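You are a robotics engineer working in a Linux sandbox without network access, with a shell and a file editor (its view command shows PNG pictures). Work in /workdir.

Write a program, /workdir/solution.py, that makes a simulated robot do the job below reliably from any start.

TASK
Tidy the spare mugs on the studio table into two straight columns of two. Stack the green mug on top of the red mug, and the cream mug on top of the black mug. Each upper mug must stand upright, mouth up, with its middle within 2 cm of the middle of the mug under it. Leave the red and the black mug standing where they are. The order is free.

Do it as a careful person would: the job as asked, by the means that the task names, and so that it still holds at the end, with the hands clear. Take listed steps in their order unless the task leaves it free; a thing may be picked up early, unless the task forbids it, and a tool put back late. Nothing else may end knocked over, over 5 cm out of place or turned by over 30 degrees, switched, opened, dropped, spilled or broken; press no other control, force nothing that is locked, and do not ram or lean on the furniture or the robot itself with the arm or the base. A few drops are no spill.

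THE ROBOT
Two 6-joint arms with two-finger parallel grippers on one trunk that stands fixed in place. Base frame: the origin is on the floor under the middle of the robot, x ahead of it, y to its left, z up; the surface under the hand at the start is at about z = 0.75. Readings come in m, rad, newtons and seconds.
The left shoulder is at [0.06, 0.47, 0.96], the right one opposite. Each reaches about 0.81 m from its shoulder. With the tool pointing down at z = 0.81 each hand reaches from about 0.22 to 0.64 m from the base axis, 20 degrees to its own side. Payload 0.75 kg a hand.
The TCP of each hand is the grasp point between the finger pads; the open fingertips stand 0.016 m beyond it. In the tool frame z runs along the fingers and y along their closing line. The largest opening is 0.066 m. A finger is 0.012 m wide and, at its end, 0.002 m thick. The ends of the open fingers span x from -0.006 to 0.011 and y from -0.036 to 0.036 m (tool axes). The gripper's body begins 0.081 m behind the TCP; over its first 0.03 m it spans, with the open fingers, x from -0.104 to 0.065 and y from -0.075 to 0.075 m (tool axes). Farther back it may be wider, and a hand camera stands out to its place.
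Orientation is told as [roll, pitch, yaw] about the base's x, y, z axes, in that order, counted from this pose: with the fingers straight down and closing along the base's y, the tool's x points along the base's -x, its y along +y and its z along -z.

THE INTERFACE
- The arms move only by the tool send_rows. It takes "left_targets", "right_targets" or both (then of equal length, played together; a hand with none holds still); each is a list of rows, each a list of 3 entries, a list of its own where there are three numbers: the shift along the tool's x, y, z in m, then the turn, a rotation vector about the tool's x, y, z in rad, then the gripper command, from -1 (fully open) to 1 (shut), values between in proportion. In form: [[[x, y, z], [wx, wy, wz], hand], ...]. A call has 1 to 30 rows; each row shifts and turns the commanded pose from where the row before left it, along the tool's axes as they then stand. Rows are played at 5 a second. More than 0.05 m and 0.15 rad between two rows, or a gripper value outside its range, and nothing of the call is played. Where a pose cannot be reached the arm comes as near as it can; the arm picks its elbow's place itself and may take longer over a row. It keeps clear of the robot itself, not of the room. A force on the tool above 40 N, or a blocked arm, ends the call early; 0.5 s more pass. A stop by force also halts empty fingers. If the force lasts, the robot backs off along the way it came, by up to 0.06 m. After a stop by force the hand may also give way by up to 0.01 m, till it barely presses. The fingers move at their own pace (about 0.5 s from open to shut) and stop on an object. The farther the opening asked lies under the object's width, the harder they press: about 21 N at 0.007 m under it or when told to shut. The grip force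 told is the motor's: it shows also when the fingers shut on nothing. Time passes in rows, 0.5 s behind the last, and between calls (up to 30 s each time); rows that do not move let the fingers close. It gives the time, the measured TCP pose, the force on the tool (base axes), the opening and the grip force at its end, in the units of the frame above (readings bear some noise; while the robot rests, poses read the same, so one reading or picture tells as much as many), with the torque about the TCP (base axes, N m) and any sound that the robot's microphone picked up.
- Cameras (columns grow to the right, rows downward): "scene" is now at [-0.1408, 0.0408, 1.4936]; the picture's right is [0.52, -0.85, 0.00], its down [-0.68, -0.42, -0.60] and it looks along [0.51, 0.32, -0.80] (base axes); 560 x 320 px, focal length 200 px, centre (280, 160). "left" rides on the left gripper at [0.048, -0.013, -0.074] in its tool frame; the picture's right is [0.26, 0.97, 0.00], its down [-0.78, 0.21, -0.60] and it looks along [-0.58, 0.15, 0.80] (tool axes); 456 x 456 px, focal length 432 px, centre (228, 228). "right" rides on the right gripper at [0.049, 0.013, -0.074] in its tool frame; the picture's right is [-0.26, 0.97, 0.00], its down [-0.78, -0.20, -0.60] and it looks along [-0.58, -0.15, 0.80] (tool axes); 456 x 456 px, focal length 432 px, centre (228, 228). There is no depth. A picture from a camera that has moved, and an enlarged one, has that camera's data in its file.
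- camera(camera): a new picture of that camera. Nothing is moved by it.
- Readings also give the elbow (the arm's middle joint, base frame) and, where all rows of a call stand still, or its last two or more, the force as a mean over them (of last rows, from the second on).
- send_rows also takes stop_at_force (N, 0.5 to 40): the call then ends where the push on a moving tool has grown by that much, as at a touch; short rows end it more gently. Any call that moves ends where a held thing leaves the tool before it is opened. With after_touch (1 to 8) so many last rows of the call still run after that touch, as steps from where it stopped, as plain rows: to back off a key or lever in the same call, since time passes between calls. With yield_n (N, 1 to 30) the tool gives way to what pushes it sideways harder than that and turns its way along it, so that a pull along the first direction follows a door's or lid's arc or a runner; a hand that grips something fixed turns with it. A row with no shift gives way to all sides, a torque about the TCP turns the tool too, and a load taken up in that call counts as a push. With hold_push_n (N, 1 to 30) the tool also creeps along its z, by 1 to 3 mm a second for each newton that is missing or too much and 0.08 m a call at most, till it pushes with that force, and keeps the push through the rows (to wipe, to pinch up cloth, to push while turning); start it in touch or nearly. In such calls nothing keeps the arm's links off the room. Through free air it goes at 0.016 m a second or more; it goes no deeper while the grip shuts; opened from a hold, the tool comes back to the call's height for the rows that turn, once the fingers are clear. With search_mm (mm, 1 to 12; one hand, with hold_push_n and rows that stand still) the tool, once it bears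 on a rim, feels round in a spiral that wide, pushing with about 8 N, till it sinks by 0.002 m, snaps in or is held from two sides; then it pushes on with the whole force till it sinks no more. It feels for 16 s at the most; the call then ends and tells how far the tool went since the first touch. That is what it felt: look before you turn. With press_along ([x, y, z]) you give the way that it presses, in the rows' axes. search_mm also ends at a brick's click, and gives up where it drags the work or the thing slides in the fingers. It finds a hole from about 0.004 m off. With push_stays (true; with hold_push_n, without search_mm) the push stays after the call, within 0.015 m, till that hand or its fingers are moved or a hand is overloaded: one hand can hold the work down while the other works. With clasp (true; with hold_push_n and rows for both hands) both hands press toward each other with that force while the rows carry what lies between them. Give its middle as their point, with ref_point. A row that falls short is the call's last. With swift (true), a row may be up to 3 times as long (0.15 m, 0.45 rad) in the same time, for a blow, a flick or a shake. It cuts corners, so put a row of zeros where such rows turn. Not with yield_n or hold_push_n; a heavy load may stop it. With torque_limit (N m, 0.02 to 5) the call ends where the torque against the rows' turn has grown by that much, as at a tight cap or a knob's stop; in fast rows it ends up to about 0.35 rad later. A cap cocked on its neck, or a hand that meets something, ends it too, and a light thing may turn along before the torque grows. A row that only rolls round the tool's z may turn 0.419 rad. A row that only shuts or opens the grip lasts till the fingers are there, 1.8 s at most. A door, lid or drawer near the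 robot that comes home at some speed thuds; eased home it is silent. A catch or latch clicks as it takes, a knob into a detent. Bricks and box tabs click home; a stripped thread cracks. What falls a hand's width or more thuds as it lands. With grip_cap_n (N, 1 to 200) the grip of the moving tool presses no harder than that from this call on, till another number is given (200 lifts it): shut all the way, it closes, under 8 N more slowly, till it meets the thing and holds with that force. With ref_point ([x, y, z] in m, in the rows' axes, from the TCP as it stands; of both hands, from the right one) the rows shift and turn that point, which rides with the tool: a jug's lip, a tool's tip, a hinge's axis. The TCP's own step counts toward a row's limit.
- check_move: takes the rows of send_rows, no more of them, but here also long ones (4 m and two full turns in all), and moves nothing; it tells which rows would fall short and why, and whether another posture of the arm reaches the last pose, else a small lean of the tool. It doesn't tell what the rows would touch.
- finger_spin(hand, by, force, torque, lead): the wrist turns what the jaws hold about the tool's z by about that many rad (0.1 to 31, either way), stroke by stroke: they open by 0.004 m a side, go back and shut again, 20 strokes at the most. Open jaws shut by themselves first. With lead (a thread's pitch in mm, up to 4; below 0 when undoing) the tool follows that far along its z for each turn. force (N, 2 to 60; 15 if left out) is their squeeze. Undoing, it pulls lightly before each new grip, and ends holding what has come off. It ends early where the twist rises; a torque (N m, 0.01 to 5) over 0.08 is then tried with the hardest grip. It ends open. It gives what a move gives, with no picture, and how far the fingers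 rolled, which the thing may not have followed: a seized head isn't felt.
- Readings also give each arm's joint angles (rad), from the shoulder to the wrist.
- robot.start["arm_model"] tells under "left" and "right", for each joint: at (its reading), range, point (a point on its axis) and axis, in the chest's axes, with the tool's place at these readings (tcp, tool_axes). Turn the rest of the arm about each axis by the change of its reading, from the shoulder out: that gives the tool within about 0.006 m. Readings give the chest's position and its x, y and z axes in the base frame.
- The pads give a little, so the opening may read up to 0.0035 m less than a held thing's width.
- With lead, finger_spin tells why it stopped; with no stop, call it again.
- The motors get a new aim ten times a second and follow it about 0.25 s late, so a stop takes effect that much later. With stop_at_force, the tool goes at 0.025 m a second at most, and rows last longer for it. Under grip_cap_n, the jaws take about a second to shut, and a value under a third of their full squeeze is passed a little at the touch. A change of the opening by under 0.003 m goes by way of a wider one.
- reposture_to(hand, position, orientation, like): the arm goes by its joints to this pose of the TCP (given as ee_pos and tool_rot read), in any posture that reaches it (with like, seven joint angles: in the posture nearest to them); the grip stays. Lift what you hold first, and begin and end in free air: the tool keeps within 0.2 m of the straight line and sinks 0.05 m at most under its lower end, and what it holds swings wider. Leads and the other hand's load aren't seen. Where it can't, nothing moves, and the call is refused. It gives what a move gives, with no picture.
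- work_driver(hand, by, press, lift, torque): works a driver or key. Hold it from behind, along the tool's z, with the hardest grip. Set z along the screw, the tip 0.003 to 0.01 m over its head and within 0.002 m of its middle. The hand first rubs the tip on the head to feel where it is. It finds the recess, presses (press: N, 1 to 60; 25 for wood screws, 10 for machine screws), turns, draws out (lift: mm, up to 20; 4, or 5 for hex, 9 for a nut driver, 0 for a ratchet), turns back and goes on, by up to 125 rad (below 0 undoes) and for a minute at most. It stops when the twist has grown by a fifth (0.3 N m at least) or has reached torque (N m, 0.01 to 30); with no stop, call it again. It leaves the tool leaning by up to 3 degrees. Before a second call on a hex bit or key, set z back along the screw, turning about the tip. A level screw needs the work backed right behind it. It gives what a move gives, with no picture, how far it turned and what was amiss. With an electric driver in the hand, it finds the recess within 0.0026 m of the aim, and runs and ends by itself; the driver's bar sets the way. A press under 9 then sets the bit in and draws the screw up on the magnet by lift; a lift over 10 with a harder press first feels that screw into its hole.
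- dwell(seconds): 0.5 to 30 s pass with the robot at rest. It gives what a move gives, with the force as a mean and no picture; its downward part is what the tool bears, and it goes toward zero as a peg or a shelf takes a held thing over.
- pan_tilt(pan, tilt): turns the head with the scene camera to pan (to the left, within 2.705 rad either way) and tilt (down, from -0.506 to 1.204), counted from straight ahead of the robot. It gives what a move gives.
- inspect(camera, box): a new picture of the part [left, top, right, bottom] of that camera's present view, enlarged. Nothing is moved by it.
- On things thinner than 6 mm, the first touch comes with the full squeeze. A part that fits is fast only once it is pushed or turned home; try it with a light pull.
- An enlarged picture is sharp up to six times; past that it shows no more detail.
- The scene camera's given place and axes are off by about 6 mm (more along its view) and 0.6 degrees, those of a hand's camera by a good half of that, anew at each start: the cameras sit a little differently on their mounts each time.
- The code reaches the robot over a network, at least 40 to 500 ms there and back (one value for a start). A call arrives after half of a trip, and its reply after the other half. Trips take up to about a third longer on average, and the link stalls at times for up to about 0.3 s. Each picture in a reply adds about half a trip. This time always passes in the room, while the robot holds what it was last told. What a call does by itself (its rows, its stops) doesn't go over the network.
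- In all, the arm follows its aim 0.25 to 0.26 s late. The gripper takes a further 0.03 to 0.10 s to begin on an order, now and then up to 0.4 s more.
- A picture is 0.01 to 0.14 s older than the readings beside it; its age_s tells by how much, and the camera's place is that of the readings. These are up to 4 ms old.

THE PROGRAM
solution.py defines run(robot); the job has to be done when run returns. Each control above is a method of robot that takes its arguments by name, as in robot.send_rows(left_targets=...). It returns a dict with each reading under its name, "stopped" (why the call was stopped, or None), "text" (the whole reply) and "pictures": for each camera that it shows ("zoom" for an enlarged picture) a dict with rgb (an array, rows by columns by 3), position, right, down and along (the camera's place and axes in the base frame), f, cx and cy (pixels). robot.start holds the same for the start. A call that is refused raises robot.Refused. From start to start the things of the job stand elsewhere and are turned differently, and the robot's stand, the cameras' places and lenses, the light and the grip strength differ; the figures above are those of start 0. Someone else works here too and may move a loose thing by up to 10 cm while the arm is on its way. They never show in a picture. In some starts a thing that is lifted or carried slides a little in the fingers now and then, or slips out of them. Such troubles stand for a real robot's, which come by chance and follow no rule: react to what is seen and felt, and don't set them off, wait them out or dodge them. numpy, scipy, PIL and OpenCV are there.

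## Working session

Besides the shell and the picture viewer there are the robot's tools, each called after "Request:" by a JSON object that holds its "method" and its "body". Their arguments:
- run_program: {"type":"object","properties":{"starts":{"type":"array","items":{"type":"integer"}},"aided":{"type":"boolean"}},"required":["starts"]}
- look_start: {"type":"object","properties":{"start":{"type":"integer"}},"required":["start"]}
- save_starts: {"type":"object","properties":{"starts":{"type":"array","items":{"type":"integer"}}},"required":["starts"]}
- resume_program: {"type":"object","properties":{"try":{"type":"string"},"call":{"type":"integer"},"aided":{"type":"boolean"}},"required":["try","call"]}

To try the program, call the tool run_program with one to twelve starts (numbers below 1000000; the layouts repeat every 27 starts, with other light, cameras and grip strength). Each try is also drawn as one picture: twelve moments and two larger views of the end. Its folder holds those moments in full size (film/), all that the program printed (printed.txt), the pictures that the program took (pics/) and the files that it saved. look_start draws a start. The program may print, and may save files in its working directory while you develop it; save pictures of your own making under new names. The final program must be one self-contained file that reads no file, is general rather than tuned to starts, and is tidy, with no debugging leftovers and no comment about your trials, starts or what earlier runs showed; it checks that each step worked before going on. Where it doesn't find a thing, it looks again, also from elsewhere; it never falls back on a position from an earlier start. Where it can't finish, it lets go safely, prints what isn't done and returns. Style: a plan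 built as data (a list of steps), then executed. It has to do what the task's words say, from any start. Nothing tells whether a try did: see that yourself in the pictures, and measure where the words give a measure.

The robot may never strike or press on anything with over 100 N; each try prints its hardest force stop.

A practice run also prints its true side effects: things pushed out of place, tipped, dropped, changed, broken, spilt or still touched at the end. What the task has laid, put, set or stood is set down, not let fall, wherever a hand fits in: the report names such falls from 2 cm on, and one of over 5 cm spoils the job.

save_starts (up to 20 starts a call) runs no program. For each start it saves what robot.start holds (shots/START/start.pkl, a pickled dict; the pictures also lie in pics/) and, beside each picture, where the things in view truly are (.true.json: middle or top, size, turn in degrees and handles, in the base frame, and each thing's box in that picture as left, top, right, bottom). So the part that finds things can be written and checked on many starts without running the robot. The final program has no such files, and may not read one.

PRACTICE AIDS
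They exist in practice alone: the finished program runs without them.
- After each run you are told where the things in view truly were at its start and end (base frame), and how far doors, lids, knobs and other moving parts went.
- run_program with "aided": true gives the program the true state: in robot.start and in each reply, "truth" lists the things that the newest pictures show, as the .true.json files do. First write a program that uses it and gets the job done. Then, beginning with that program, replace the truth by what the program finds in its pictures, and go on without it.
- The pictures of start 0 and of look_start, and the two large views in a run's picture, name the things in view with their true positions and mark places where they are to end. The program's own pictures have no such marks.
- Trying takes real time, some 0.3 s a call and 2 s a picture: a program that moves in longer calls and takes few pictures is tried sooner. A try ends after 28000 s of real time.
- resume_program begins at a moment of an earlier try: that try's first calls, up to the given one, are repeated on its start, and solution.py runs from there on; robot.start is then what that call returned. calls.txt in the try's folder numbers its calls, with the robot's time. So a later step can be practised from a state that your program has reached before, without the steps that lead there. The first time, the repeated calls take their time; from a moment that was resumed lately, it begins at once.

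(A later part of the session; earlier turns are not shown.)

View /tmp/slips039.png

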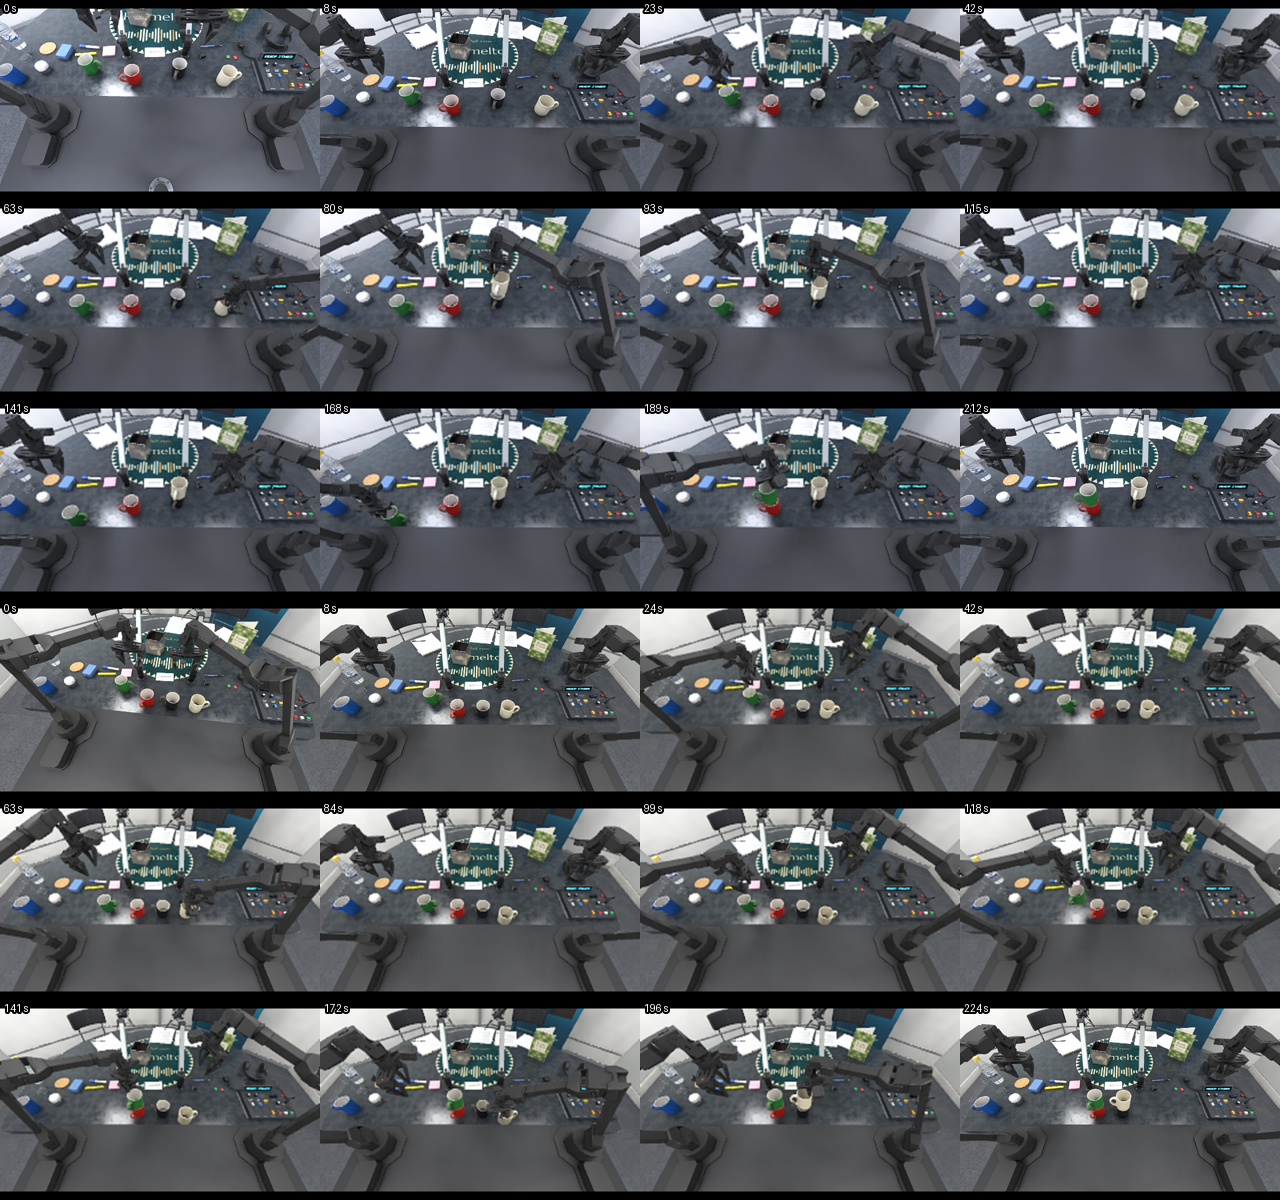

